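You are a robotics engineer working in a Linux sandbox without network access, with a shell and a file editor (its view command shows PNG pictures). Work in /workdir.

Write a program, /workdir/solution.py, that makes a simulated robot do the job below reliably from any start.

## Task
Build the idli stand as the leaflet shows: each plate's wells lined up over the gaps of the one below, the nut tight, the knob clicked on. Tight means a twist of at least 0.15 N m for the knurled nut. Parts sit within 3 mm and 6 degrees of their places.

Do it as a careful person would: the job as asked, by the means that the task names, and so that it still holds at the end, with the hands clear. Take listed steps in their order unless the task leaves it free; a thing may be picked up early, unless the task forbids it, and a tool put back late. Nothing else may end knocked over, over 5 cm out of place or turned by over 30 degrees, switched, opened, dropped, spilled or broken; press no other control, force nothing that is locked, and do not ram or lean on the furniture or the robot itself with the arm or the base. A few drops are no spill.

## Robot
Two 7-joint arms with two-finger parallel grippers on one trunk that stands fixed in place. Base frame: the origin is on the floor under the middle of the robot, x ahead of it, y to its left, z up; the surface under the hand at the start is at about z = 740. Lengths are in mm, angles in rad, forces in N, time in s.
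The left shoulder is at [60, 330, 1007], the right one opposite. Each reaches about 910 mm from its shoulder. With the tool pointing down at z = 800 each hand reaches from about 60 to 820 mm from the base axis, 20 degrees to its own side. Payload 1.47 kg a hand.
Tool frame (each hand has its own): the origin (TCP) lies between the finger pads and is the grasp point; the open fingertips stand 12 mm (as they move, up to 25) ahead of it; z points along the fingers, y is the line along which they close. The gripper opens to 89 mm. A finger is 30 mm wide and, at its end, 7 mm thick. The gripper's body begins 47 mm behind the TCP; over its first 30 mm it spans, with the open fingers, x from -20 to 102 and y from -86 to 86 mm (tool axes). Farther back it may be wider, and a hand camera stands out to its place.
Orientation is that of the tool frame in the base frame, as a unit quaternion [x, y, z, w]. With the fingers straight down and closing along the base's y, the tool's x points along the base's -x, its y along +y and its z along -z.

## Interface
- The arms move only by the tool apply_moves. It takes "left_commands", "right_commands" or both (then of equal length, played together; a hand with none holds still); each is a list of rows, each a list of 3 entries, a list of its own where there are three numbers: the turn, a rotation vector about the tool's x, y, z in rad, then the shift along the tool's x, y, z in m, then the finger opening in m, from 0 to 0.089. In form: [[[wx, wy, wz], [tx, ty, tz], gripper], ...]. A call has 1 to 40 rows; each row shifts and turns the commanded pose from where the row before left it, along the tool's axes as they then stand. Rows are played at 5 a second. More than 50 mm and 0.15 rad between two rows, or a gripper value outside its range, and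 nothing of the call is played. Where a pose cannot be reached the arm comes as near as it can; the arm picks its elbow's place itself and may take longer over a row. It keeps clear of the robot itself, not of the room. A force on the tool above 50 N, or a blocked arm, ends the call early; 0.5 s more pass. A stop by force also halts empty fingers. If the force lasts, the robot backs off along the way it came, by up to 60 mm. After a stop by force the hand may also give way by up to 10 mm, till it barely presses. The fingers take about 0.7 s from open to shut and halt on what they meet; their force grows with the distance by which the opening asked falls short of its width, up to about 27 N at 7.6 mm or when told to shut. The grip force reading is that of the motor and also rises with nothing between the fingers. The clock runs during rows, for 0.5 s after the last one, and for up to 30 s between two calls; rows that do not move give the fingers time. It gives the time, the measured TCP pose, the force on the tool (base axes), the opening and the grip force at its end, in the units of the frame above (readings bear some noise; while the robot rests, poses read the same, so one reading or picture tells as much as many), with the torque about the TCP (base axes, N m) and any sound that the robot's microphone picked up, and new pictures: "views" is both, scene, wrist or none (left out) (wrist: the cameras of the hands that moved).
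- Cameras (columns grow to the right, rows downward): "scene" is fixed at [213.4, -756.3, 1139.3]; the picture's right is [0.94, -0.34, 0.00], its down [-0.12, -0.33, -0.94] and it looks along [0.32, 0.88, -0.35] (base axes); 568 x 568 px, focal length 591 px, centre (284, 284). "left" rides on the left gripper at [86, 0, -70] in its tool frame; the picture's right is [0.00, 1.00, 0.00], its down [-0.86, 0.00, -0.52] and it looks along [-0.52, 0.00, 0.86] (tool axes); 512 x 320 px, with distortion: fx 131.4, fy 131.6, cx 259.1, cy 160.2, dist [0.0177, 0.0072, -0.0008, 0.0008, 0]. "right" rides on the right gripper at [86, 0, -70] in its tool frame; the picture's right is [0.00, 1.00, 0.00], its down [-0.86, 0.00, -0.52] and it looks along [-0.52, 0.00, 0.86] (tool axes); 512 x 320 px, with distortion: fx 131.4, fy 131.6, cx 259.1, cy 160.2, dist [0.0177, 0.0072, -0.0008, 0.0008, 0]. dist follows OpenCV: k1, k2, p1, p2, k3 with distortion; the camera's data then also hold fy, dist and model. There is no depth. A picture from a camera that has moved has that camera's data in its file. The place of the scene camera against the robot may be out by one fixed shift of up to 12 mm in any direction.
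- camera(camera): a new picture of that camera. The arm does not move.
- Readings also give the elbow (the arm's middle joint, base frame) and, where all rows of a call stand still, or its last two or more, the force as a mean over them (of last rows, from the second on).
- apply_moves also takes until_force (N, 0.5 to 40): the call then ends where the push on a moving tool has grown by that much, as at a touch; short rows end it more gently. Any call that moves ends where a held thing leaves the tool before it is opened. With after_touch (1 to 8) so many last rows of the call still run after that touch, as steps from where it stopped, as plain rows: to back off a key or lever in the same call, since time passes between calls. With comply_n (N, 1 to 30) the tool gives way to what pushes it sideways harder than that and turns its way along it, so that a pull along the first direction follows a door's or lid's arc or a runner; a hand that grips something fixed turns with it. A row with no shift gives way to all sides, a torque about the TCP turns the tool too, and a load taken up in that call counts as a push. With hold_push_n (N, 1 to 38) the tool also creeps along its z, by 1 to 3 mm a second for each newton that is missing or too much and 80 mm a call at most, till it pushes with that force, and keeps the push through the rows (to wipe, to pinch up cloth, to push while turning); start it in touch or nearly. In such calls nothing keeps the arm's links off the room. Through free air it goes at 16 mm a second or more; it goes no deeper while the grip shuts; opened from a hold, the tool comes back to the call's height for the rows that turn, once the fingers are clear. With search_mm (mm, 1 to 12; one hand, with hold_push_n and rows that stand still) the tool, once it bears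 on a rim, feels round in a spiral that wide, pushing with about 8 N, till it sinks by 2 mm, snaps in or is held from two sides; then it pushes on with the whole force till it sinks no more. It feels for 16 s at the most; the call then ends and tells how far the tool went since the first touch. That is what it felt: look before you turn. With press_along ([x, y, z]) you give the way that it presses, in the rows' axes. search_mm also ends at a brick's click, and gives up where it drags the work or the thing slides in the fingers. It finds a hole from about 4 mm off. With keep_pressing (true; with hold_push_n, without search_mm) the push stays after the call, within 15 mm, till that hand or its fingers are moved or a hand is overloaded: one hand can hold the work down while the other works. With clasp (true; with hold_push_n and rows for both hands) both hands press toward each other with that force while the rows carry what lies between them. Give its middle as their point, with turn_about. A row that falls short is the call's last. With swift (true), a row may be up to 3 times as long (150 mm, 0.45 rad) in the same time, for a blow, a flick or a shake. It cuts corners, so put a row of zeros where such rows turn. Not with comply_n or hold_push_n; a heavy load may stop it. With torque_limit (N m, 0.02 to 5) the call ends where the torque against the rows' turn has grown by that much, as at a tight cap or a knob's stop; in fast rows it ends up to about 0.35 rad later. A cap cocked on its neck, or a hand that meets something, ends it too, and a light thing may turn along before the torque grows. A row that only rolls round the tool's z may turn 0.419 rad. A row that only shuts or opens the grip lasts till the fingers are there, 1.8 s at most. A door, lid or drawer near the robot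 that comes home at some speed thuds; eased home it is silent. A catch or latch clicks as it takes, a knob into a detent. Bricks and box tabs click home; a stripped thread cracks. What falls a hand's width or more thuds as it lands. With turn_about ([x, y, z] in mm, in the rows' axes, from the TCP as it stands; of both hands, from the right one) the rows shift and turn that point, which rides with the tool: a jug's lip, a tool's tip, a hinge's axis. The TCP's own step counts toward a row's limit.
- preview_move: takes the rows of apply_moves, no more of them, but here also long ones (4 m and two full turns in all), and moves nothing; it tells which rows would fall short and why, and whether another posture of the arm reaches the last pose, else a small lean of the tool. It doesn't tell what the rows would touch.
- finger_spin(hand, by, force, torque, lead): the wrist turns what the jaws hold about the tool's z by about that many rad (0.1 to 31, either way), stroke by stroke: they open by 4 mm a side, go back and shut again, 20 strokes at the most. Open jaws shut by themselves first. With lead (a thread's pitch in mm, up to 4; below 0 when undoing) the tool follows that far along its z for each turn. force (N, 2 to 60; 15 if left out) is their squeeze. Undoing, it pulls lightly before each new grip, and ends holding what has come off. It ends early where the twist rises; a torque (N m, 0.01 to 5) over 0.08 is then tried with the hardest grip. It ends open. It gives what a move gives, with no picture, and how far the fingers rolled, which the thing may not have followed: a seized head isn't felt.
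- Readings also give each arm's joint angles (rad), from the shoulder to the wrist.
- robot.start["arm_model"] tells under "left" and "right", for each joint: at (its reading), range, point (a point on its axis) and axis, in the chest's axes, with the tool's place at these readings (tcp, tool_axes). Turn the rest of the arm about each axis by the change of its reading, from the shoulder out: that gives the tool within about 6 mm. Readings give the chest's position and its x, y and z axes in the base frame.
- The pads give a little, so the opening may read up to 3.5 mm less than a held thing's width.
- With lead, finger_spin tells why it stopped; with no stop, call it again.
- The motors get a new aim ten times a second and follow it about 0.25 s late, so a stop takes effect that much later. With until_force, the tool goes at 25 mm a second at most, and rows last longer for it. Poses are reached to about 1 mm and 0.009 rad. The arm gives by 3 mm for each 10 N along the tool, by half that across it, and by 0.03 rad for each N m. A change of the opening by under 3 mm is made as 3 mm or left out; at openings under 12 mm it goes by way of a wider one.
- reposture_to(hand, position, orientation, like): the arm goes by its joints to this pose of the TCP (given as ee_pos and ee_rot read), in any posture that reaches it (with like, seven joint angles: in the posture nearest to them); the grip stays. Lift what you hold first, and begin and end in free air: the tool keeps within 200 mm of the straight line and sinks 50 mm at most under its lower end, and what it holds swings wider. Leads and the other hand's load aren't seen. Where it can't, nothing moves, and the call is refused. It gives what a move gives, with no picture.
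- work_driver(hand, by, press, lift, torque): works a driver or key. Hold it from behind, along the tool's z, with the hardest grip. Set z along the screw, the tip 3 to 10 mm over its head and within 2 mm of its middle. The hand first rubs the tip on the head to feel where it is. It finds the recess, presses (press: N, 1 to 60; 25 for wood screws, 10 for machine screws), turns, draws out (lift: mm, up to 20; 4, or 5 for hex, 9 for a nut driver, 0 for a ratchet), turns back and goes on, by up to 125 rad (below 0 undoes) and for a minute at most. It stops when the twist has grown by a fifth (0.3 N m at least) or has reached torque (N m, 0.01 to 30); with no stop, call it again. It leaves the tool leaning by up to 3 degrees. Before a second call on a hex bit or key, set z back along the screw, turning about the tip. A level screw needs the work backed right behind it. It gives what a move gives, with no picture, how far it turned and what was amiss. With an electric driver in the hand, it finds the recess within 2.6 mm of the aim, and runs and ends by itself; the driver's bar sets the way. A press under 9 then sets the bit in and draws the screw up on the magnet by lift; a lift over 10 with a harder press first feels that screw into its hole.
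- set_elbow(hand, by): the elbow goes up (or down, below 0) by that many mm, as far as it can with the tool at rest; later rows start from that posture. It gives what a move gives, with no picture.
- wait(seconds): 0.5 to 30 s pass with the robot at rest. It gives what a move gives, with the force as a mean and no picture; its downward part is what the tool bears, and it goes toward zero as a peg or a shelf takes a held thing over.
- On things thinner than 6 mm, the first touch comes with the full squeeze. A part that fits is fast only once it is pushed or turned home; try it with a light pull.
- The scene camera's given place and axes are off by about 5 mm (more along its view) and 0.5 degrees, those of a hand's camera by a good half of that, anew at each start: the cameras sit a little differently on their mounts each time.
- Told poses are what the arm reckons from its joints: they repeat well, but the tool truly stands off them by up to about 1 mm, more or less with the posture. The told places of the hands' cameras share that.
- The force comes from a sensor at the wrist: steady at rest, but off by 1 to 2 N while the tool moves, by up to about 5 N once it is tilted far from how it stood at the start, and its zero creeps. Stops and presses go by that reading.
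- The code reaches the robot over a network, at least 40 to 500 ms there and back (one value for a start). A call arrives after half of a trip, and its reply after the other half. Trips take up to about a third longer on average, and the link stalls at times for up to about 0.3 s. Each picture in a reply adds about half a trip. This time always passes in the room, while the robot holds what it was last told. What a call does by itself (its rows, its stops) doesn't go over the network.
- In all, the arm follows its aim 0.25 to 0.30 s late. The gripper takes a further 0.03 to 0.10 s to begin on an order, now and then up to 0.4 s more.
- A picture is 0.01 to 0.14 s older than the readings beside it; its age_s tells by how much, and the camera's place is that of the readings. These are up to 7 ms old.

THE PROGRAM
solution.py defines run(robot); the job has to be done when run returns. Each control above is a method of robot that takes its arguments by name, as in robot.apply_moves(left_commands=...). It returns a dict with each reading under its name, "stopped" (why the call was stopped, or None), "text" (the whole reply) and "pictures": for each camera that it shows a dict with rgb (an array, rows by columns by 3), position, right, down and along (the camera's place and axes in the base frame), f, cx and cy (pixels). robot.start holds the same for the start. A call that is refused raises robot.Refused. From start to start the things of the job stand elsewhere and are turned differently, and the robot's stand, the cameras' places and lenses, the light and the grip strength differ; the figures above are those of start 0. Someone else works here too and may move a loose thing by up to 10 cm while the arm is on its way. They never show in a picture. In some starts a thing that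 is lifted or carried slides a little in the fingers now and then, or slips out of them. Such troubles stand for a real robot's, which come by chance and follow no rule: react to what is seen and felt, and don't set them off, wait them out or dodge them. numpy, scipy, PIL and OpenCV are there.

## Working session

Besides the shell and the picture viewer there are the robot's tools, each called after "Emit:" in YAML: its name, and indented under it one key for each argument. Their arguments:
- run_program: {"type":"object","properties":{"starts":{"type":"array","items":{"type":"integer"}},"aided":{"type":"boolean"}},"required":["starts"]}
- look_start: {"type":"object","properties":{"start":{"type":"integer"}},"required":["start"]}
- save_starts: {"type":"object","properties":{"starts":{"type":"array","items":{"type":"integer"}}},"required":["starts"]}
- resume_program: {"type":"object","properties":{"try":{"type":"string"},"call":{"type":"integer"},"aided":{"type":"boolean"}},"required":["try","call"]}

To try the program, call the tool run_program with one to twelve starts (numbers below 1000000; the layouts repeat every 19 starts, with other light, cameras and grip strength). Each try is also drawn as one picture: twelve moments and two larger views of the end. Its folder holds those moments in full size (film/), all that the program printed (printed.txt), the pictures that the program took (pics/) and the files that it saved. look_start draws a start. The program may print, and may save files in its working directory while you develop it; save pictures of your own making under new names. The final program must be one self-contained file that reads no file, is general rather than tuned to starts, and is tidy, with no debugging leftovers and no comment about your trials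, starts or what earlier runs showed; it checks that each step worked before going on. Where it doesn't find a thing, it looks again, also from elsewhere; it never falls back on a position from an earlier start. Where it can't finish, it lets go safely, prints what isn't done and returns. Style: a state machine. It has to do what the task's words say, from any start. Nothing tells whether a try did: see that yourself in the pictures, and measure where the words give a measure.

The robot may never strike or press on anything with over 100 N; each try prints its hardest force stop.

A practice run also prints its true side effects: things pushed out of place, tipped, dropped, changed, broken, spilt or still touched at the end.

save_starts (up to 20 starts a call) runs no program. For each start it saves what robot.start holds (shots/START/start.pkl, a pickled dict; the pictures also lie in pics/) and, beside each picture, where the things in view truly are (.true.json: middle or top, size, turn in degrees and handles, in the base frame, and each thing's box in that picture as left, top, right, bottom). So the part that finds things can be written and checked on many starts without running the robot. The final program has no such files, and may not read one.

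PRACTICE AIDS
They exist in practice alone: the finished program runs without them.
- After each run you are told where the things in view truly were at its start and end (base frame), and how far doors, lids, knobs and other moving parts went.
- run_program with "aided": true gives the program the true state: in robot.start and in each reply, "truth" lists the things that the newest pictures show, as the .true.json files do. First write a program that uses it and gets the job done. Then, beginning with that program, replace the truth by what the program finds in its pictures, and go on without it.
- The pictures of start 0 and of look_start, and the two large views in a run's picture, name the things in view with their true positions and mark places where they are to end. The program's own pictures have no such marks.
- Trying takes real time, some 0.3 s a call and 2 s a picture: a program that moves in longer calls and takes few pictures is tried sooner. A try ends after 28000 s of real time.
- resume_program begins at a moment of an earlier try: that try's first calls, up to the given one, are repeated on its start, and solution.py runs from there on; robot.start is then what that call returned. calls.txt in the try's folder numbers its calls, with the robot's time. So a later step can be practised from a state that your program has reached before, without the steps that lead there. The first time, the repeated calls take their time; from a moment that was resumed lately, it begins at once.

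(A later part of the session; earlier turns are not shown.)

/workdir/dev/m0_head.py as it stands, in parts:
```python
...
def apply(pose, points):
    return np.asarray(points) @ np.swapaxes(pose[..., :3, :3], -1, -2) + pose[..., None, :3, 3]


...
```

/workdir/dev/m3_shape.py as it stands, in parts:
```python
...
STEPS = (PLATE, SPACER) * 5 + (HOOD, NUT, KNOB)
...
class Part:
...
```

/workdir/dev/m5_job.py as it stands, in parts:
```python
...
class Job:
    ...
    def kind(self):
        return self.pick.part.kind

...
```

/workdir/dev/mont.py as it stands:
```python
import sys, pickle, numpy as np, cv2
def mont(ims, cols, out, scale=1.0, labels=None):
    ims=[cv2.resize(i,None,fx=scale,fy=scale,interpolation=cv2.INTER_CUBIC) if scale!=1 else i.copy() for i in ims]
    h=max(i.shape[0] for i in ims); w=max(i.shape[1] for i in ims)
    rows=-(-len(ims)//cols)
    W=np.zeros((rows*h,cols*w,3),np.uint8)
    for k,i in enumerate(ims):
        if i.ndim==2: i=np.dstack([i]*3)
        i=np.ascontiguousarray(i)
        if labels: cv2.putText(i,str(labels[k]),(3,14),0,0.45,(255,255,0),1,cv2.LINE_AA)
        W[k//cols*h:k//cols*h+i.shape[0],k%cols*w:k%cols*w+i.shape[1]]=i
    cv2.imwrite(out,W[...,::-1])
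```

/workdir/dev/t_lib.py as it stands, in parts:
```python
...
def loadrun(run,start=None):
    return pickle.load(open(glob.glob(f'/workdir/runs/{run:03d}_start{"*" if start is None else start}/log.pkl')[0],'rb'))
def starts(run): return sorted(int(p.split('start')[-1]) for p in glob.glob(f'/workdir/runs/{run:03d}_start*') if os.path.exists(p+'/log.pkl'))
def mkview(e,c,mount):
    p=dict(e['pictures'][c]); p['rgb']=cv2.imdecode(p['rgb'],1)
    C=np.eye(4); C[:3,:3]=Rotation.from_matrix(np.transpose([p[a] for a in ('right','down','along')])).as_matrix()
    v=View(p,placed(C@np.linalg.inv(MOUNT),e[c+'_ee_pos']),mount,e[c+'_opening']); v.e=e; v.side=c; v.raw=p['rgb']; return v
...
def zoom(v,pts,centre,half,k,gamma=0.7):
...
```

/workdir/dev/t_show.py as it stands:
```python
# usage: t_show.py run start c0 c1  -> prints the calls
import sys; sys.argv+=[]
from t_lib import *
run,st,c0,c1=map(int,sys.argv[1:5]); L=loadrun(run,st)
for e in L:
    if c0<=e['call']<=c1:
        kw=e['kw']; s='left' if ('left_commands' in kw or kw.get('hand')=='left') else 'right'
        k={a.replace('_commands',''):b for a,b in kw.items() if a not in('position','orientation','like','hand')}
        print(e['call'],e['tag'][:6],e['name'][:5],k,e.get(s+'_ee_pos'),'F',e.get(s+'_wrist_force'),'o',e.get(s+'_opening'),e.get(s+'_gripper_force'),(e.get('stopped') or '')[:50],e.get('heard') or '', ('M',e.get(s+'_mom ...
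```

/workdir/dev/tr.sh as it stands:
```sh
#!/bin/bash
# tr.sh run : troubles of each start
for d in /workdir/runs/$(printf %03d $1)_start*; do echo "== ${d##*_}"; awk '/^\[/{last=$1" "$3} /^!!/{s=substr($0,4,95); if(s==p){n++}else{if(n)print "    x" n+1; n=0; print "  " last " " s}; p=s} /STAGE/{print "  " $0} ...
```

View /workdir/runs/018_start92/film.png

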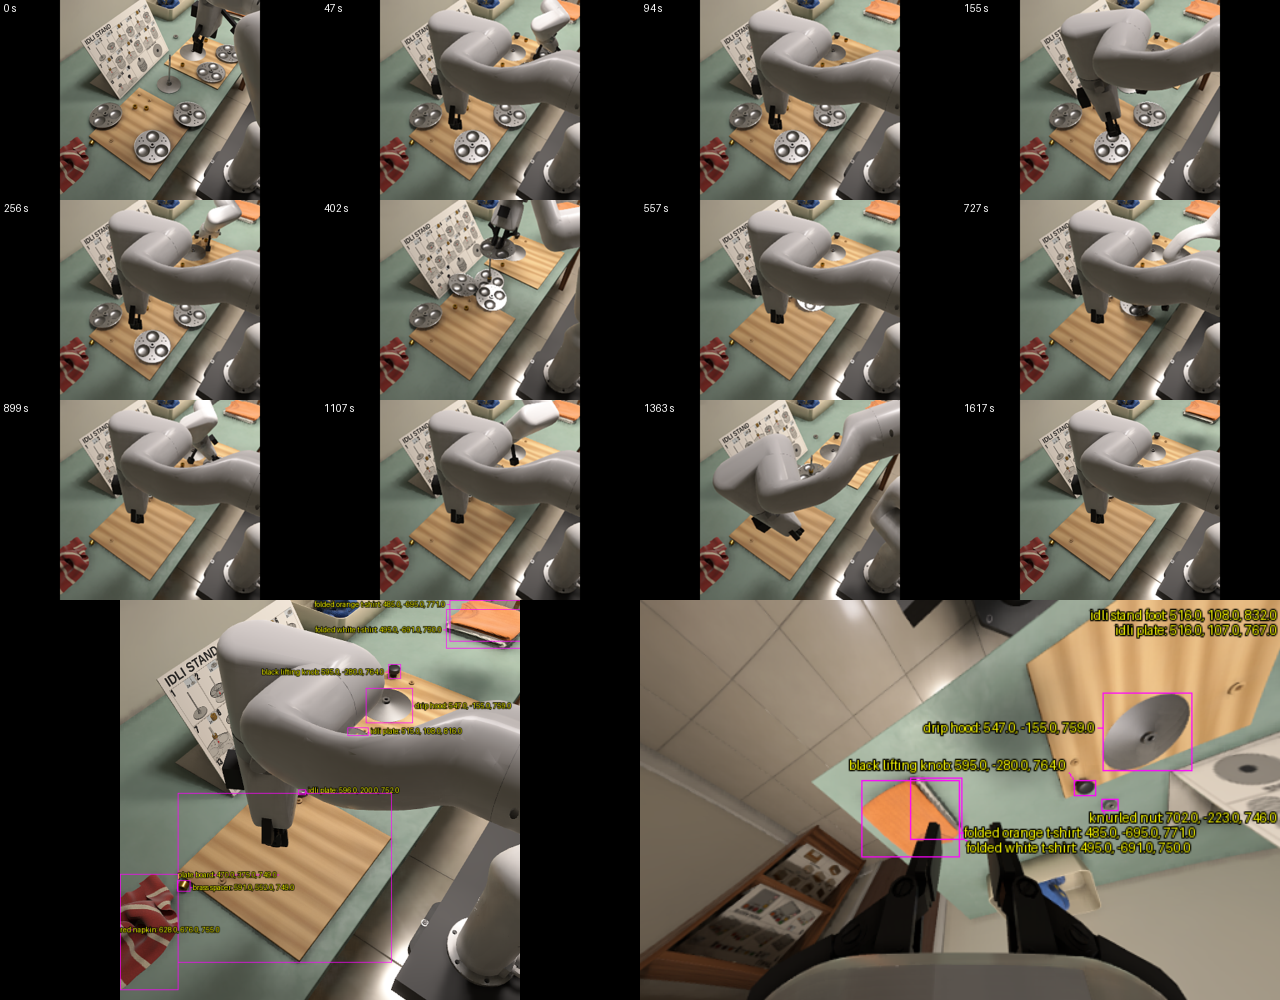

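```bash
cd /workdir/dev; ls ../runs/018_start92; python3 - <<'E'
from t_lib import *
for run,st in ((18,77),(18,81),(18,85),(18,86),(18,92),(17,73),(18,84),(18,88)):
    L=loadrun(run,st)
    print(st,'grip',np.round(np.median([max(e['left_gripper_force'],e['right_gripper_force']) for e in L if e['tag']=='carry' and 'left_gripper_force' in e]),1),[(e['call'],e['tag'][:3],e['heard']) for e in L if e.get('heard')])
L=loadrun(18,92); print(L[28]['text'][:400])
E
grep -n -v -e 'feel' -e '  stand' ../runs/018_start92/trace.txt | sed -n '1,200p' | grep -e survey -e choose -e '!!' -e grasp -e set_down -e part | cut -c1-190 | sed -n '1,12p;28,75p'
```

```text
calls.txt
film
film.png
log.pkl
pics
printed.txt
solution.py
trace.txt
77 grip 27.9 [(402, 'car', 'thud'), (515, 'cli', 'snap')]
81 grip 28.0 [(600, 'cli', 'snap')]
85 grip 27.8 [(28, 'car', 'thud')]
86 grip 21.8 [(273, 'set', 'thud'), (274, 'set', 'thud')]
92 grip 26.8 [(28, 'car', 'thud'), (148, 'car', 'thud'), (230, 'car', 'thud')]
73 grip 28.0 [(248, 'car', 'thud')]
84 grip 27.9 [(453, 'cli', 'snap')]
88 grip 27.8 [(470, 'cli', 'snap')]
clock: 59.4
left_ee_pos: [380.0, 480.4, 1050.0]
left_ee_rot: [-0.26, 0.966, 0.001, 0.001]
left_wrist_force: [0.3, 0.3, -0.2]
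left_moment: [-0.06, 0.03, 0.01]
left_opening: 88.7
left_gripper_force: 0.1
left_joint angles: [0.623, -0.677, -0.778, 2.192, -0.459, 1.478, -2.606]
left_elbow: [-43.9, 450.2, 1259.0]
right_ee_pos: [537.0, 122.3, 1021.2]
right_ee_rot: [0.206, 0.926, -0.076, 0.307]
right_wris
9:[0 t28 c16 cpu4] survey [524.4 110.1] p(386,426) h(545,-156) p(639,423) p(392,-69) p(379,-254) p(349,207) s(535,-30) s(535,-280) s(562,317) s(593,552) s(517,295) k(593,-280) n(703,-227)
10:[0 t28 c16 cpu0] choose plate right [ 379.1 -253.6  761.7] cost 0.07 
11:     part [ 379.9 -253.7  757.6] tilt 1 [82. 77.]
12:     part [ 379.9 -253.8  757.4] tilt 0 [81. 77. 63.]
15:[0 t54 c26 cpu0] grasp open 19.5
16:!! carry: the right arm was stopped: stopped (right hand): the held thing left the tool; the commanded pose is now the measured one
25:[0 t103 c51 cpu4] survey [523.5 109.4] p(639,423) h(546,-156) p(613,194) p(393,-70) p(386,426) p(348,207) s(535,-30) s(592,551) s(517,295) s(562,317) s(535,-280) n(702,-225) k(595,-281)
26:[0 t103 c51 cpu0] choose plate right [392.9 -69.9 762.3] cost 0.05 
27:     part [392.4 -68.6 757.1] tilt 0 [65. 66.]
28:     part [392.4 -68.6 757.2] tilt 0 [65. 66. 17.]
29:!! approach: the plate is not where it was seen
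39:[0 t172 c84 cpu4] survey [524.  109.7] p(639,424) h(546,-156) p(388,-128) p(386,426) p(612,195) p(348,208) s(535,-30) s(562,318) s(591,552) s(535,-280) s(517,295) k(594,-281) n(702,-225)
96:     part [384.7 427.5 757.6] tilt 0 [71. 72.]
97:     part [384.8 427.6 757.6] tilt 0 [70. 72. 63.]
100:[2 t396 c176 cpu0] grasp open 19.5
114:[3 t436 c191 cpu1] choose spacer left [517.4 295.  755.5] cost 0.03 
115:     part [516.7 293.1 749.1] tilt 0 [79. 85.]
116:     part [516.6 292.8 748.8] tilt 0 [78. 85. 79.]
119:[3 t462 c203 cpu0] grasp open 18.3
132:[4 t498 c217 cpu0] choose plate left [638.5 422.9 759.5] cost 0.07 
133:     part [637.3 421.8 755.3] tilt 8 [81. 72.]
134:     part [637.3 421.8 755.1] tilt 8 [78. 74. 68.]
137:[4 t521 c228 cpu0] grasp open 19.2
138:!! carry: the left arm was stopped: stopped (left hand): the held thing left the tool; the commanded pose is now the measured one
142:[4 t575 c255 cpu3] survey [521.1 109.9] h(546,-156) p(459,185) s(535,-30) s(592,551) s(562,318) n(702,-225) k(595,-281)
143:[4 t575 c255 cpu2] choose plate right [459.2 184.8 766. ] cost 0.31 STAGE
144:     part [458.4 186.  766.1] tilt 15 [77. 76.]
145:     part [458.4 186.1 766.2] tilt 15 [77. 76. 76.]
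147:!! grasp: the right arm was stopped: stopped in row 6 (right hand): the held thing left the tool; the commanded pose is now the measured one
152:[4 t649 c290 cpu3] survey [522.2 109.3] h(546,-156) p(454,196) s(535,-30) s(562,318) s(591,552) k(594,-281) n(702,-225)
153:[4 t649 c290 cpu0] choose plate right [454.3 196.1 765.7] cost 0.29 
154:     part [455.  196.8 763.6] tilt 10 [74. 56.]
155:     part [454.9 196.9 763.6] tilt 10 [74. 56. 67.]
157:!! grasp: the right arm was stopped: stopped in row 6 (right hand): the held thing left the tool; the commanded pose is now the measured one
164:[4 t706 c318 cpu4] survey [522. 109.] h(546,-156) p(427,196) p(598,198) s(535,-30) s(562,318) s(593,551) k(593,-280) n(703,-222)
165:[4 t706 c318 cpu0] choose plate right [427.3 196.3 762.2] cost 0.08 
166:     part [427.4 197.8 760.2] tilt 4 [69. 59.]
167:     part [427.3 197.8 760.3] tilt 4 [69. 58. 63.]
170:[4 t732 c328 cpu1] grasp open 19.5
195:!! seat: the plate does not go down to its seat
198:[4 t848 c383 cpu0] set_down 
199:[4 t848 c383 cpu0] choose plate right [ 388.6 -128.5  754.7] cost 0.07 
200:     part [ 388.5 -127.4  757.5] tilt 0 [81. 75.]
201:     part [ 388.5 -127.4  757.4] tilt 0 [81. 76. 68.]
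204:[4 t872 c394 cpu0] grasp open 19.2
208:!! thread: the right arm fell short
211:[4 t897 c405 cpu0] set_down 
212:[4 t897 c405 cpu0] choose plate right [ 388.7 -127.1  763. ] cost 0.05 
213:     part [ 389.3 -127.5  757.1] tilt 1 [80. 73.]
214:     part [ 389.2 -127.4  757.1] tilt 0 [80. 73. 65.]
218:[4 t922 c417 cpu0] grasp open 20.8
233:[5 t970 c437 cpu0] choose spacer right [534.9 -30.1 755.5] cost 0.03 
234:     part [535.3 -28.9 751.7] tilt 0 [79. 82.]
235:     part [535.3 -28.8 751.7] tilt 0 [79. 81. 77.]
238:[5 t1000 c451 cpu0] grasp open 20.1
252:!! seat: the spacer does not go down to its seat
255:[5 t1067 c482 cpu0] set_down 
256:[5 t1067 c482 cpu0] choose spacer right [ 388.3 -126.7  755.1] cost 0.05 
257:     part [ 389.3 -129.3  747.8] tilt 0 [82. 84.]
258:     part [ 389.3 -129.3  747.8] tilt 1 [82. 85. 81.]
```

```bash
cd /workdir/dev; python3 - <<'E'
from t_lib import *
for run,st,cs in ((18,92,(28,148,230)),(18,85,(28,)),(18,86,(25,273)),(18,81,(80,)),(18,77,(402,)),(17,73,(248,)),(18,84,(27,28,29))):
    L=loadrun(run,st)
    for c in cs:
        e,p=L[c],L[c-1]; kw=e['kw']; s='left' if ('left_commands' in kw or kw.get('hand')=='left') else 'right'
        dq=np.abs(np.array(kw.get('like',e[s+'_joint angles']))-p[s+'_joint angles']).max(); done=np.abs(np.array(e[s+'_joint angles'])-p[s+'_joint angles']).max()
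        print(st,c,e['name'][:5],'dt %.1f'%(e['clock']-p['clock']),p[s+'_ee_pos'],'->',e[s+'_ee_pos'],np.round(kw.get('position',0)),'dq %.2f/%.2f'%(done,dq),'open',p[s+'_opening'],e[s+'_opening'])
E
grep -n -i -e slip -e slid -e drop ../runs/018_start92/calls.txt ../runs/018_start92/printed.txt | head; sed -n 25,30p ../runs/018_start92/calls.txt | cut -c1-200
```

```text
92 28 repos dt 2.1 [380.2, -249.5, 1030.0] -> [537.0, 122.3, 1021.2] [ 534.  149. 1019.] dq 0.83/0.85 open 19.5 0.0
92 148 repos dt 1.6 [341.1, 200.3, 1029.8] -> [429.0, 189.3, 1021.6] [ 450.  184. 1020.] dq 0.39/0.53 open 20.8 0.0
92 230 repos dt 2.0 [639.8, 425.4, 1030.4] -> [585.9, 160.0, 1025.7] [ 557.  127. 1019.] dq 0.72/0.89 open 19.2 0.0
85 28 repos dt 1.9 [386.7, -282.8, 1029.5] -> [453.4, 103.6, 1020.0] [ 454.  105. 1020.] dq 0.56/0.55 open 19.4 0.0
86 25 apply dt 1.2 [542.0, -337.8, 798.8] -> [541.4, -338.1, 843.5] 0 dq 0.10/0.10 open 19.6 0.0
86 273 repos dt 2.3 [668.0, -37.0, 1019.2] -> [495.8, 98.6, 1030.0] [ 466.  112. 1030.] dq 0.22/0.33 open 20.9 0.0
81 80 apply dt 1.3 [345.1, -71.0, 798.6] -> [345.2, -71.8, 838.6] 0 dq 0.10/0.10 open 20.9 0.0
77 402 apply dt 1.5 [576.5, -87.9, 834.5] -> [576.6, -87.4, 932.6] 0 dq 0.20/0.20 open 28.1 0.0
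73 248 apply dt 2.7 [390.5, -66.4, 844.1] -> [390.5, -66.7, 1030.6] 0 dq 0.38/0.38 open 19.6 0.0
84 27 repos dt 2.0 [491.0, -236.7, 1030.4] -> [595.4, 154.2, 1018.8] [ 596.  154. 1019.] dq 0.78/0.78 open 20.8 20.8
84 28 apply dt 1.4 [595.4, 154.2, 1018.8] -> [610.6, 153.8, 1018.6] 0 dq 0.07/0.07 open 20.8 20.8
84 29 apply dt 2.1 [610.6, 153.8, 1018.6] -> [610.4, 73.7, 1018.7] 0 dq 0.34/0.34 open 20.8 20.8
25 52.2 s apply_moves
26 54.0 s apply_moves
27 57.3 s apply_moves
28 59.4 s reposture_to
29 61.0 s apply_moves
30 62.6 s reposture_to
```

```bash
cd /workdir/dev
grep -n -A60 'c147\|c14[0-9] ' ../runs/018_start86/trace.txt | sed -n '1,75p' | cut -c1-130 | sed 's/  */ /g'; python3 t_show.py 18 86 157 168 | cut -c1-170
```

```text
74:[2 t292 c141 cpu7] survey [660.4 4. ] p(696,273) h(697,-255) p(560,-232) p(498,373) p(542,188) s(685,-130) s(682,150) s(755,1
75:[2 t292 c141 cpu0] choose plate right [ 560.4 -232.3 761. ] cost 0.07 
76- part [ 559.8 -232.8 757.3] tilt 0 [83. 78.]
77- part [ 559.9 -232.8 757.1] tilt 0 [83. 77. 68.]
78:[2 t309 c146 cpu1] approach 
79- held [ 0. 0. -0.1] 0.2 deg [67.]
80-[2 t318 c151 cpu0] grasp open 20.9
81- held [-0. -0. -0.2] 0.9 deg [68.]
82- stand [661.9 4.6] yaw 45.6 75
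83-[2 t326 c155 cpu1] carry 
84- feel False [661. 4.5 917.3] dF [0. 0.2 0.7]
85-[2 t338 c160 cpu0] thread [661. 4.5 917.3] 
86- feel True [661.9 4.9 904.6] dF [-0.6 0.1 0.9]
87-!! seat: the plate has left the fingers
88-[2 t340 c161 cpu0] recover 
89-!! regrip: the right arm fell short
90-[2 t357 c168 cpu0] recover 
91-!! regrip: the plate is not on the rod
92-[2 t366 c174 cpu0] recover 
93- stand [668. 4.1] yaw 76.3 39
94- stand [686.6 275.8] yaw 100.5 37
95- stand [498.3 373.2] yaw 24.1 47
96- stand [667.8 5.1] yaw 63.3 37
97- stand [541.3 188.8] yaw 15.3 56
98- stand [ 691.3 -251.5] yaw 31.7 24
99-[2 t396 c193 cpu5] survey [668. 4.1] p(695,274) h(696,-255) p(498,373) p(541,188) s(685,-130) s(682,150) s(757,145) s(622,40
100-[2 t396 c193 cpu0] choose plate right [541.4 188.3 762.4] cost 0.07 
101- part [544.1 189.3 756.9] tilt 0 [74. 71.]
102- part [544. 189.3 756.9] tilt 0 [74. 71. 73.]
103-[2 t412 c198 cpu1] approach 
104- held [ 0. 0. -0.1] 6.1 deg [63.]
105-[2 t421 c203 cpu1] grasp open 19.6
106- held [ 0. -0. -2.6] 0.3 deg [63.]
107- stand [669.8 5.2] yaw 75.4 41
108-!! carry: the stand is not where it was seen
109-[2 t429 c207 cpu0] recover 
110- feel True [544.5 190. 757.1] dF [-0.2 0.4 1. ]
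111-[2 t440 c211 cpu0] set_down 
112-[2 t440 c211 cpu0] choose plate right [544.5 190. 762.6] cost 0.04 
113- part [543.4 190.9 757.2] tilt 0 [68. 64.]
114- part [543.4 190.8 757.1] tilt 0 [67. 64. 62.]
115-[2 t461 c221 cpu1] approach 
116- held [ 0. 0. -0.1] 5.6 deg [58.]
117-[2 t470 c226 cpu0] grasp open 19.6
118- held [-0. 0. -0.2] 0.3 deg [67.]
119- stand [668.9 6.4] yaw 109.0 39
120-!! carry: the stand is not where it was seen
121-[2 t479 c230 cpu0] recover 
122- feel True [543.3 191.2 762.6] dF [ 0. -0.2 1.2]
123-[2 t492 c234 cpu0] set_down 
124-[2 t492 c234 cpu0] choose plate right [543.3 191.2 768.1] cost 0.04 
125- part [543. 191.5 756.9] tilt 0 [67. 66.]
126- part [543.1 191.4 756.9] tilt 0 [67. 65. 61.]
127-[2 t504 c240 cpu1] approach 
128- held [ 0. -0. -0.1] 5.3 deg [58.]
129-[2 t512 c245 cpu0] grasp open 19.6
130- held [ 0. 0. -0.2] 0.5 deg [60.]
131- stand [668.7 6.2] yaw 109.2 40
132-!! carry: the stand is not where it was seen
133-[2 t522 c249 cpu0] recover 
134- feel True [542.7 191.8 756.6] dF [ 0.1 -0.1 1.3]
135-[2 t535 c253 cpu0] set_down 
136-[2 t535 c253 cpu0] choose plate right [542.7 191.9 762.1] cost 0.08 
137- part [544.2 190.7 757. ] tilt 0 [77. 71.]
138- part [544.1 190.6 757.1] tilt 0 [76. 71. 68.]
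157 thread apply {'right': 8} [655.6, 6.2, 966.9] F [1.1, -0.4, -0.4] o 20.9 21.8   
158 thread apply {'right': 4} [656.2, 6.1, 964.2] F [1.3, -0.5, -0.4] o 20.9 22.1   
159 thread apply {'right': 4} [655.4, 5.8, 961.5] F [1.3, -0.9, -0.7] o 20.9 22.0   
160 thread apply {'right': 19, 'until_force': 2.2} [656.0, 5.8, 950.4] F [1.3, -0.7, 0.0] o 20.9 22.1   
161 seat apply {'right': 20, 'until_force': 3.5} [656.9, 6.2, 937.7] F [0.7, -0.6, 0.9] o 7.6 22.1 stopped in row 11 (right hand): the force on the t  
162 regrip apply {'right': 2} [656.9, 6.2, 937.7] F [1.0, -0.7, 1.0] o 34.4 0.0   
163 regrip apply {'right': 3} [655.6, 5.9, 937.9] F [1.0, -0.7, 0.6] o 34.4 0.1   
164 regrip apply {'right': 39, 'until_force': 3} [653.9, 5.9, 823.7] F [1.2, -0.7, 1.3] o 34.0 0.0   
165 regrip apply {'right': 2} [653.8, 6.2, 824.0] F [0.9, -0.9, 1.1] o 20.9 22.3   
166 regrip apply {'right': 3, 'views': 'wrist'} [653.8, 6.2, 824.0] F [1.1, -0.9, 1.1] o 20.9 21.9   
167 regrip apply {'right': 4} [654.0, 8.2, 830.2] F [0.6, -0.1, 3.9] o 7.9 22.1   
168 regrip apply {'right': 5} [654.1, 8.3, 830.1] F [-3.6, -0.5, 8.6] o 7.9 21.7   
```

```bash
cd /workdir/dev; grep -h -B3 'approach: the spacer is not' ../runs/018_start79/trace.txt ../runs/018_start93/trace.txt | cut -c1-120; grep -h 'survey' ../runs/018_start79/trace.txt ../runs/018_start93/trace.txt | grep '^.9'| cut -c1-140; grep -B6 'c329' ../runs/018_start81/trace.txt | cut -c1-120; grep -h own ../runs/018*/trace.txt | grep -v '!!' | awk '{printf $2" "}'
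cat > t_part.py <<'E'
# t_part.py run start call [run start call...] : the close fits at a call
from t_lib import *
a=list(map(int,sys.argv[1:])); ims=[];lab=[]
for run,st,c in zip(a[::3],a[1::3],a[2::3]):
    L=loadrun(run,st); M=L[0]['mounts']
    i=next(i for i in range(c,len(L)) if any(f[0]=='part' for f in L[i].get('fits',[])))
    _,guess,(P,sh)=[f for f in L[i]['fits'] if f[0]=='part'][0]; kind={k.name:k for k in STEPS}[L[i]['extra']['kind']]
    for e in [e for e in L[max(i-6,0):i+1] if e.get('pictures') and e['tag']=='approach'][-2:]:
        s=list(e['pictures'])[0]; v=mkview(e,s,M[s]); pts,_=kind.shape(apply(np.linalg.inv(P),[v.eye])[0])
        v.raw=(v.raw*(0.75+0.25*v.open[...,None])).astype(np.uint8)
        ims.append(zoom(v,apply(P,pts),Part(kind,guess).middle,*((90,2) if kind.hang else (30,6)))); lab.append('%d %d'%(st,e['call']))
mont(ims,4,'/tmp/m.png',labels=lab,scale=0.8)
E
python3 t_part.py 18 79 93 18 79 407 18 93 343 18 81 316
```

```text
[1 t205 c92 cpu0] choose spacer right [ 682.3 -317.4  755.5] cost 0.04 
     part [ 683.9 -315.5  747.9] tilt 0 [83. 81.]
     part [ 683.9 -315.5  747.7] tilt 0 [83. 81. 14.]
!! approach: the spacer is not where it was seen
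--
[9 t928 c406 cpu3] survey [636.7  67.5] h(696,-210) s(878,-225) n(745,-85) k(744,-335)
[9 t928 c406 cpu0] choose spacer right [ 878.4 -224.6  746.5] cost 1.31 STAGE
     part [ 878.4 -224.6  740. ] tilt 0 [0. 0.]
!! approach: the spacer is not where it was seen
--
[9 t755 c342 cpu1] approach 
[9 t755 c342 cpu1] choose spacer left [547.1 557.6 748.3] cost 0.31 
     part [548.2 551.3 747.7] tilt 85 [0. 0.]
!! approach: the spacer is not where it was seen
--
[9 t830 c379 cpu1] approach 
[9 t830 c379 cpu1] choose spacer left [546.8 557.3 748.5] cost 1.01 
     part [548.5 551.1 748.8] tilt 92 [0. 0.]
!! approach: the spacer is not where it was seen
--
[9 t969 c448 cpu1] approach 
[9 t969 c448 cpu4] choose spacer left [549.4 555.  748. ] cost 1.74 
     part [548.1 561.4 747.9] tilt 90 [0. 0.]
!! approach: the spacer is not where it was seen
[9 t928 c406 cpu3] survey [636.7  67.5] h(696,-210) s(878,-225) n(745,-85) k(744,-335)
[9 t977 c429 cpu2] survey [636.3  67.1] h(696,-210) n(743,-85) n(750,-343)
[9 t1021 c451 cpu3] survey [636.8  67.5] h(696,-210) s(878,-225) n(745,-85) k(752,-344)
[9 t1062 c472 cpu3] survey [636.8  67.5] h(696,-210) s(879,-222) n(745,-85) k(744,-335)
[9 t1094 c488 cpu2] survey [636.3  67.3] h(696,-210) n(743,-85) n(750,-343)
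[9 t1141 c510 cpu3] survey [636.9  67.3] h(696,-210) s(875,-228) n(745,-85) k(752,-344)
[9 t1206 c538 cpu2] survey [636.7  67.4] h(696,-210) s(879,-222) n(743,-85) k(744,-335)
[9 t815 c373 cpu2] survey [433.3 111.2] h(497,-156) s(548,555) k(544,-281) n(717,-166)
[9 t884 c407 cpu3] survey [433.  111.4] h(497,-155) s(547,557) k(545,-280) n(718,-167)
[9 t950 c440 cpu3] survey [433.2 111.2] h(496,-156) s(549,556) n(717,-165) k(544,-281)
[9 t1032 c477 cpu3] survey [433.1 111.1] h(497,-156) s(548,555) k(544,-278) n(717,-166)
[9 t1091 c505 cpu3] survey [433.1 111.2] h(497,-155) s(547,557) k(545,-280) n(718,-167)
[9 t1152 c537 cpu3] survey [433.1 111.4] h(496,-156) s(549,556) n(717,-165) k(544,-281)
[9 t1217 c570 cpu3] survey [433.1 111.3] h(497,-156) s(548,555) k(544,-279) n(717,-166)
[9 t708 c318 cpu1] approach 
[9 t708 c318 cpu1] choose spacer left [501.4 536.1 749. ] cost 0.69 
     part [500.8 537.1 749. ] tilt 45 [56. 48.]
     part [500.9 537.9 752.5] tilt 47 [52. 41. 53.]
[9 t722 c324 cpu0] approach 
     held [ 0.   0.  -0.4] 0.0 deg [51.]
[9 t731 c329 cpu0] grasp open 20.0
58 57 53 56 57 64 57 63 57 66 t748 66 59 45 t140 54 64 61 65 64 68 61 67 60 36 56 35 52 40 50 65 63 76 t881 66 81 68 45 53 61 56 59 t440 51 64 58 65 74 70 70 67 66 60 62 60 61 62 65 69 59 70 61 73 68 47 52 59 51 54 77 71 68 65 t440 t492 t535 46 61 48 72 t430 68 t575 71 60 69 65 61 61 54 58 49 55 48 t331 61 59 67 52 63 51 64 70 68 51 49 65 47 59 49 60 51 60 49 55 66 53 45 53 64 51 71 t848 t897 43 t1067 62 58 61 61 60 59 68 62 66 74 
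```

View /tmp/m.png

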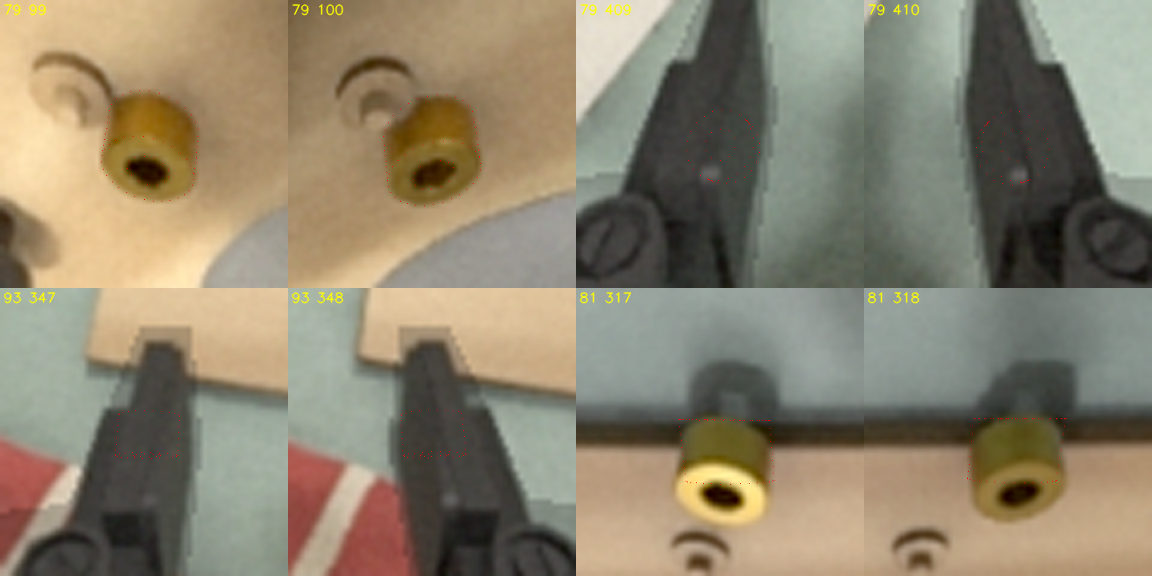

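```bash
cd /workdir/dev; cat > t_tight.py <<'E'
from t_lib import *
run=int(sys.argv[1])
for st in starts(run):
    L=loadrun(run,st); o=[]
    for e in L:
        if e['tag'] in('tighten','screw') and e['name']!='reposture_to':
            kw=e['kw']; s='left' if ('left_commands' in kw or kw.get('hand')=='left') else 'right'
            if e['name']=='finger_spin': o.append('S%.0f/%.1f%s'%(float(str(e['fingers rolled']).split()[0]),e[s+'_ee_pos'][2],'!' if e['stopped'] else ''))
            elif e['tag']=='tighten': o.append(('%d' if e[s+'_gripper_force']>10 else '(%d)')%round(100*e[s+'_moment'][2])+('x' if e['stopped'] else ''))
    if o: print(st,' '.join(o))
E
python3 t_tight.py 18; python3 t_show.py 18 92 398 401 | cut -c1-150;  grep survey ../runs/018_start85/trace.txt | cut -c1-150 | tail -9 | head -4; grep -h -A3 -B3 'click' ../runs/018_start8[248]/trace.txt | grep -e feel -e click | cut -c1-100
```

```text
77 S15/929.3 S15/926.8 S7/925.7! (0) 0 15 21 17 22 20 23 15 (0)
81 S15/928.5 S15/927.0 S7/926.2! (-2) -2 10 11 14 21 11 (-2)
82 S15/929.2 S15/926.8 S8/925.4! (1) 0 14 20 22 19 20 19 21 19 19 10 (0) (1) 0 -9 26 11 (2)
84 S15/930.5 S15/927.5 S7/926.1! (1) 8 22 19 20 24 12 (1)
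87 S15/929.2 S15/926.2 S8/925.8! (-1) 7 13 11 12 16 15 14 14 28 8 (-1)
88 S15/929.2 S15/926.5 S7/925.2! (2) 3 16 20 22 23 25 12 (2)
89 S15/929.9 S15/928.1 S8/927.9! (1) 4 12 14 13 12 14 17 15 16 28 26 (0)
398 carry apply {'right': 6, 'views': 'wrist'} [515.8, 68.6, 1018.3] F [0.3, 0.1, 0.0] o 19.2 26.8   
399 thread apply {'right': 10} [516.3, 99.2, 1017.0] F [0.2, 0.1, 0.0] o 19.2 27.0   
400 thread apply {'right': 4} [516.6, 99.0, 1017.2] F [0.2, 0.0, 0.1] o 19.2 26.7   
401 set_do repos {} [490.5, -18.9, 1029.4] F [0.1, 0.7, 0.4] o 19.2 27.3   
[0 t25 c16 cpu4] survey [441.4  66.7] h(541,-207) p(393,412) p(390,-115) p(384,-287) p(548,326) p(393,239) s(597,200) s(550,193) s(535,-80) s(621,495)
[0 t93 c52 cpu4] survey [441.2  65.5] p(391,-115) h(541,-207) p(392,412) p(394,239) s(535,-80) s(550,193) s(597,200) s(620,494) s(525,-332) k(597,-337
[6 t556 c267 cpu3] survey [442.   65.4] h(542,-206) s(597,200) s(620,496) k(599,-335) n(743,-263)
[6 t584 c283 cpu3] survey [441.4  65.1] h(542,-206) s(597,200) s(620,495) k(596,-336) n(741,-264)
     feel True [540.1 151.6 912.9] dF [-1.1 -1.3  0.9]
     feel True [539.3 150.6 916.8] dF [-0.2  0.1 -2.6]
[12 t1250 c503 cpu0] click [539.3 150.6 916.8] 
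     feel False [599.3 115.  921.8] dF [-0.7 -1.  -3.2]
     feel True [598.9 114.9 913.2] dF [0.  0.3 0.9]
     feel True [599.6 115.1 911.5] dF [-0.2 -0.3  0.4]
[12 t1176 c454 cpu0] click [598.9 114.4 911.5] 
     feel False [518.2 120.  921.9] dF [ 0.3  0.8 -2.9]
     feel True [518.2 119.2 913.2] dF [-0.2  0.1  1.2]
     feel True [517.6 119.  911.8] dF [ 0.3 -2.1 -0.5]
[12 t1225 c471 cpu0] click [517.3 119.2 911.9] 
```

```bash
cd /workdir/dev; python3 - <<'E'
from t_lib import *
for st in (77,81,82,84,87,88,89):
    L=loadrun(18,st); o=[]
    for e in L:
        if e['tag']=='click':
            s='left' if 'left_commands' in e['kw'] else 'right'
            o.append('%d z%.1f F%s%s %s'%(e['call'],e[s+'_ee_pos'][2],np.round(e[s+'_wrist_force']).astype(int),'x' if e['stopped'] else '',e.get('heard') or ''))
    print(st,' | '.join(o))
L=loadrun(18,92); e=L[399]; print(e['text'][:60], e['right_joint angles'], e['stopped'], [k for k in e if 'left_' not in k and 'right_' not in k])
print([ (l['call'],l['right_joint angles']) for l in L[396:401]])
print(L[0]['arm_model']['right']['range'])
E
grep -A1 -B8 'thread: the right arm fell' ../runs/018_start92/trace.txt | cut -c1-120
```

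```text
77 511 z954.8 F[-2  0  0]x  | 512 z954.8 F[-2  0  0]  | 513 z962.6 F[-1  1 -2]  | 514 z955.0 F[-1  1  0]x  | 515 z953.8 F[-3  1  0]x snap | 516 z953.8 F[ 0  3 -2] 
81 600 z956.7 F[2 0 0]x snap | 601 z956.9 F[ 1 -1 -4] 
82 501 z955.1 F[-1 -1  0]x  | 502 z955.2 F[0 1 1]  | 503 z959.0 F[ 0  1 -2]x 
84 449 z955.7 F[0 0 2]x  | 450 z955.8 F[1 1 3]  | 451 z964.7 F[0 0 0]  | 452 z956.1 F[0 0 1]x  | 453 z954.4 F[0 0 1]x snap | 454 z954.5 F[ 1  2 -1] 
87 545 z954.1 F[0 0 2]x  | 546 z954.2 F[2 2 2]  | 547 z954.4 F[2 2 0]x 
88 466 z955.3 F[-1 -1  3]x  | 467 z955.2 F[ 0 -2  4]  | 468 z964.2 F[ 0 -1  1]  | 469 z955.5 F[ 0 -1  2]x  | 470 z954.0 F[ 0 -3  1]x snap | 471 z954.2 F[ 1 -4 -1] 
89 485 z956.1 F[-1  0  2]x  | 486 z956.2 F[0 1 3]  | 487 z964.7 F[0 0 0]  | 488 z956.1 F[0 0 1]x  | 489 z954.8 F[-1 -1  2]x snap | 490 z954.8 F[2 1 0] 
clock: 883.5
left_ee_pos: [380.1, 479.7, 1049.9]
left_ee_rot [1.047, 1.012, -0.23, 0.469, -0.421, 1.923, -1.257] None ['stopped', 'text', 'clock', 'right hand out of reach, approached as far as the arm can', "right joints allow a turn about the tool's z of", 'chest position', 'chest axes', 'call', 'name', 'tag', 'kw', 'extra', 'hold']
[(396, [1.087, 0.611, -0.155, 1.196, -0.578, 1.265, -1.599]), (397, [1.065, 0.621, -0.157, 1.183, -0.574, 1.253, -1.62]), (398, [1.063, 0.314, -0.162, 1.634, -0.651, 1.124, -1.541]), (399, [1.047, 1.012, -0.23, 0.469, -0.421, 1.923, -1.257]), (400, [1.04, 1.044, -0.234, 0.412, -0.415, 1.95, -1.264])]
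[[-3.05433, 3.05433], [-2.02458, 2.05949], [-3.05433, 3.05433], [-0.05236, 3.15905], [-3.05433, 3.05433], [-1.65806, 3.10669], [-3.05433, 3.05433]]
     part [ 388.5 -127.4  757.5] tilt 0 [81. 75.]
     part [ 388.5 -127.4  757.4] tilt 0 [81. 76. 68.]
[4 t862 c389 cpu1] approach 
     held [0.  0.  0.1] 6.9 deg [61.]
[4 t872 c394 cpu0] grasp open 19.2
     held [ 0.  -0.  -0.2] 0.2 deg [65.]
     stand [518.3 106.6] yaw 142.8 55
[4 t880 c398 cpu1] carry 
!! thread: the right arm fell short
[4 t884 c400 cpu0] recover 
```

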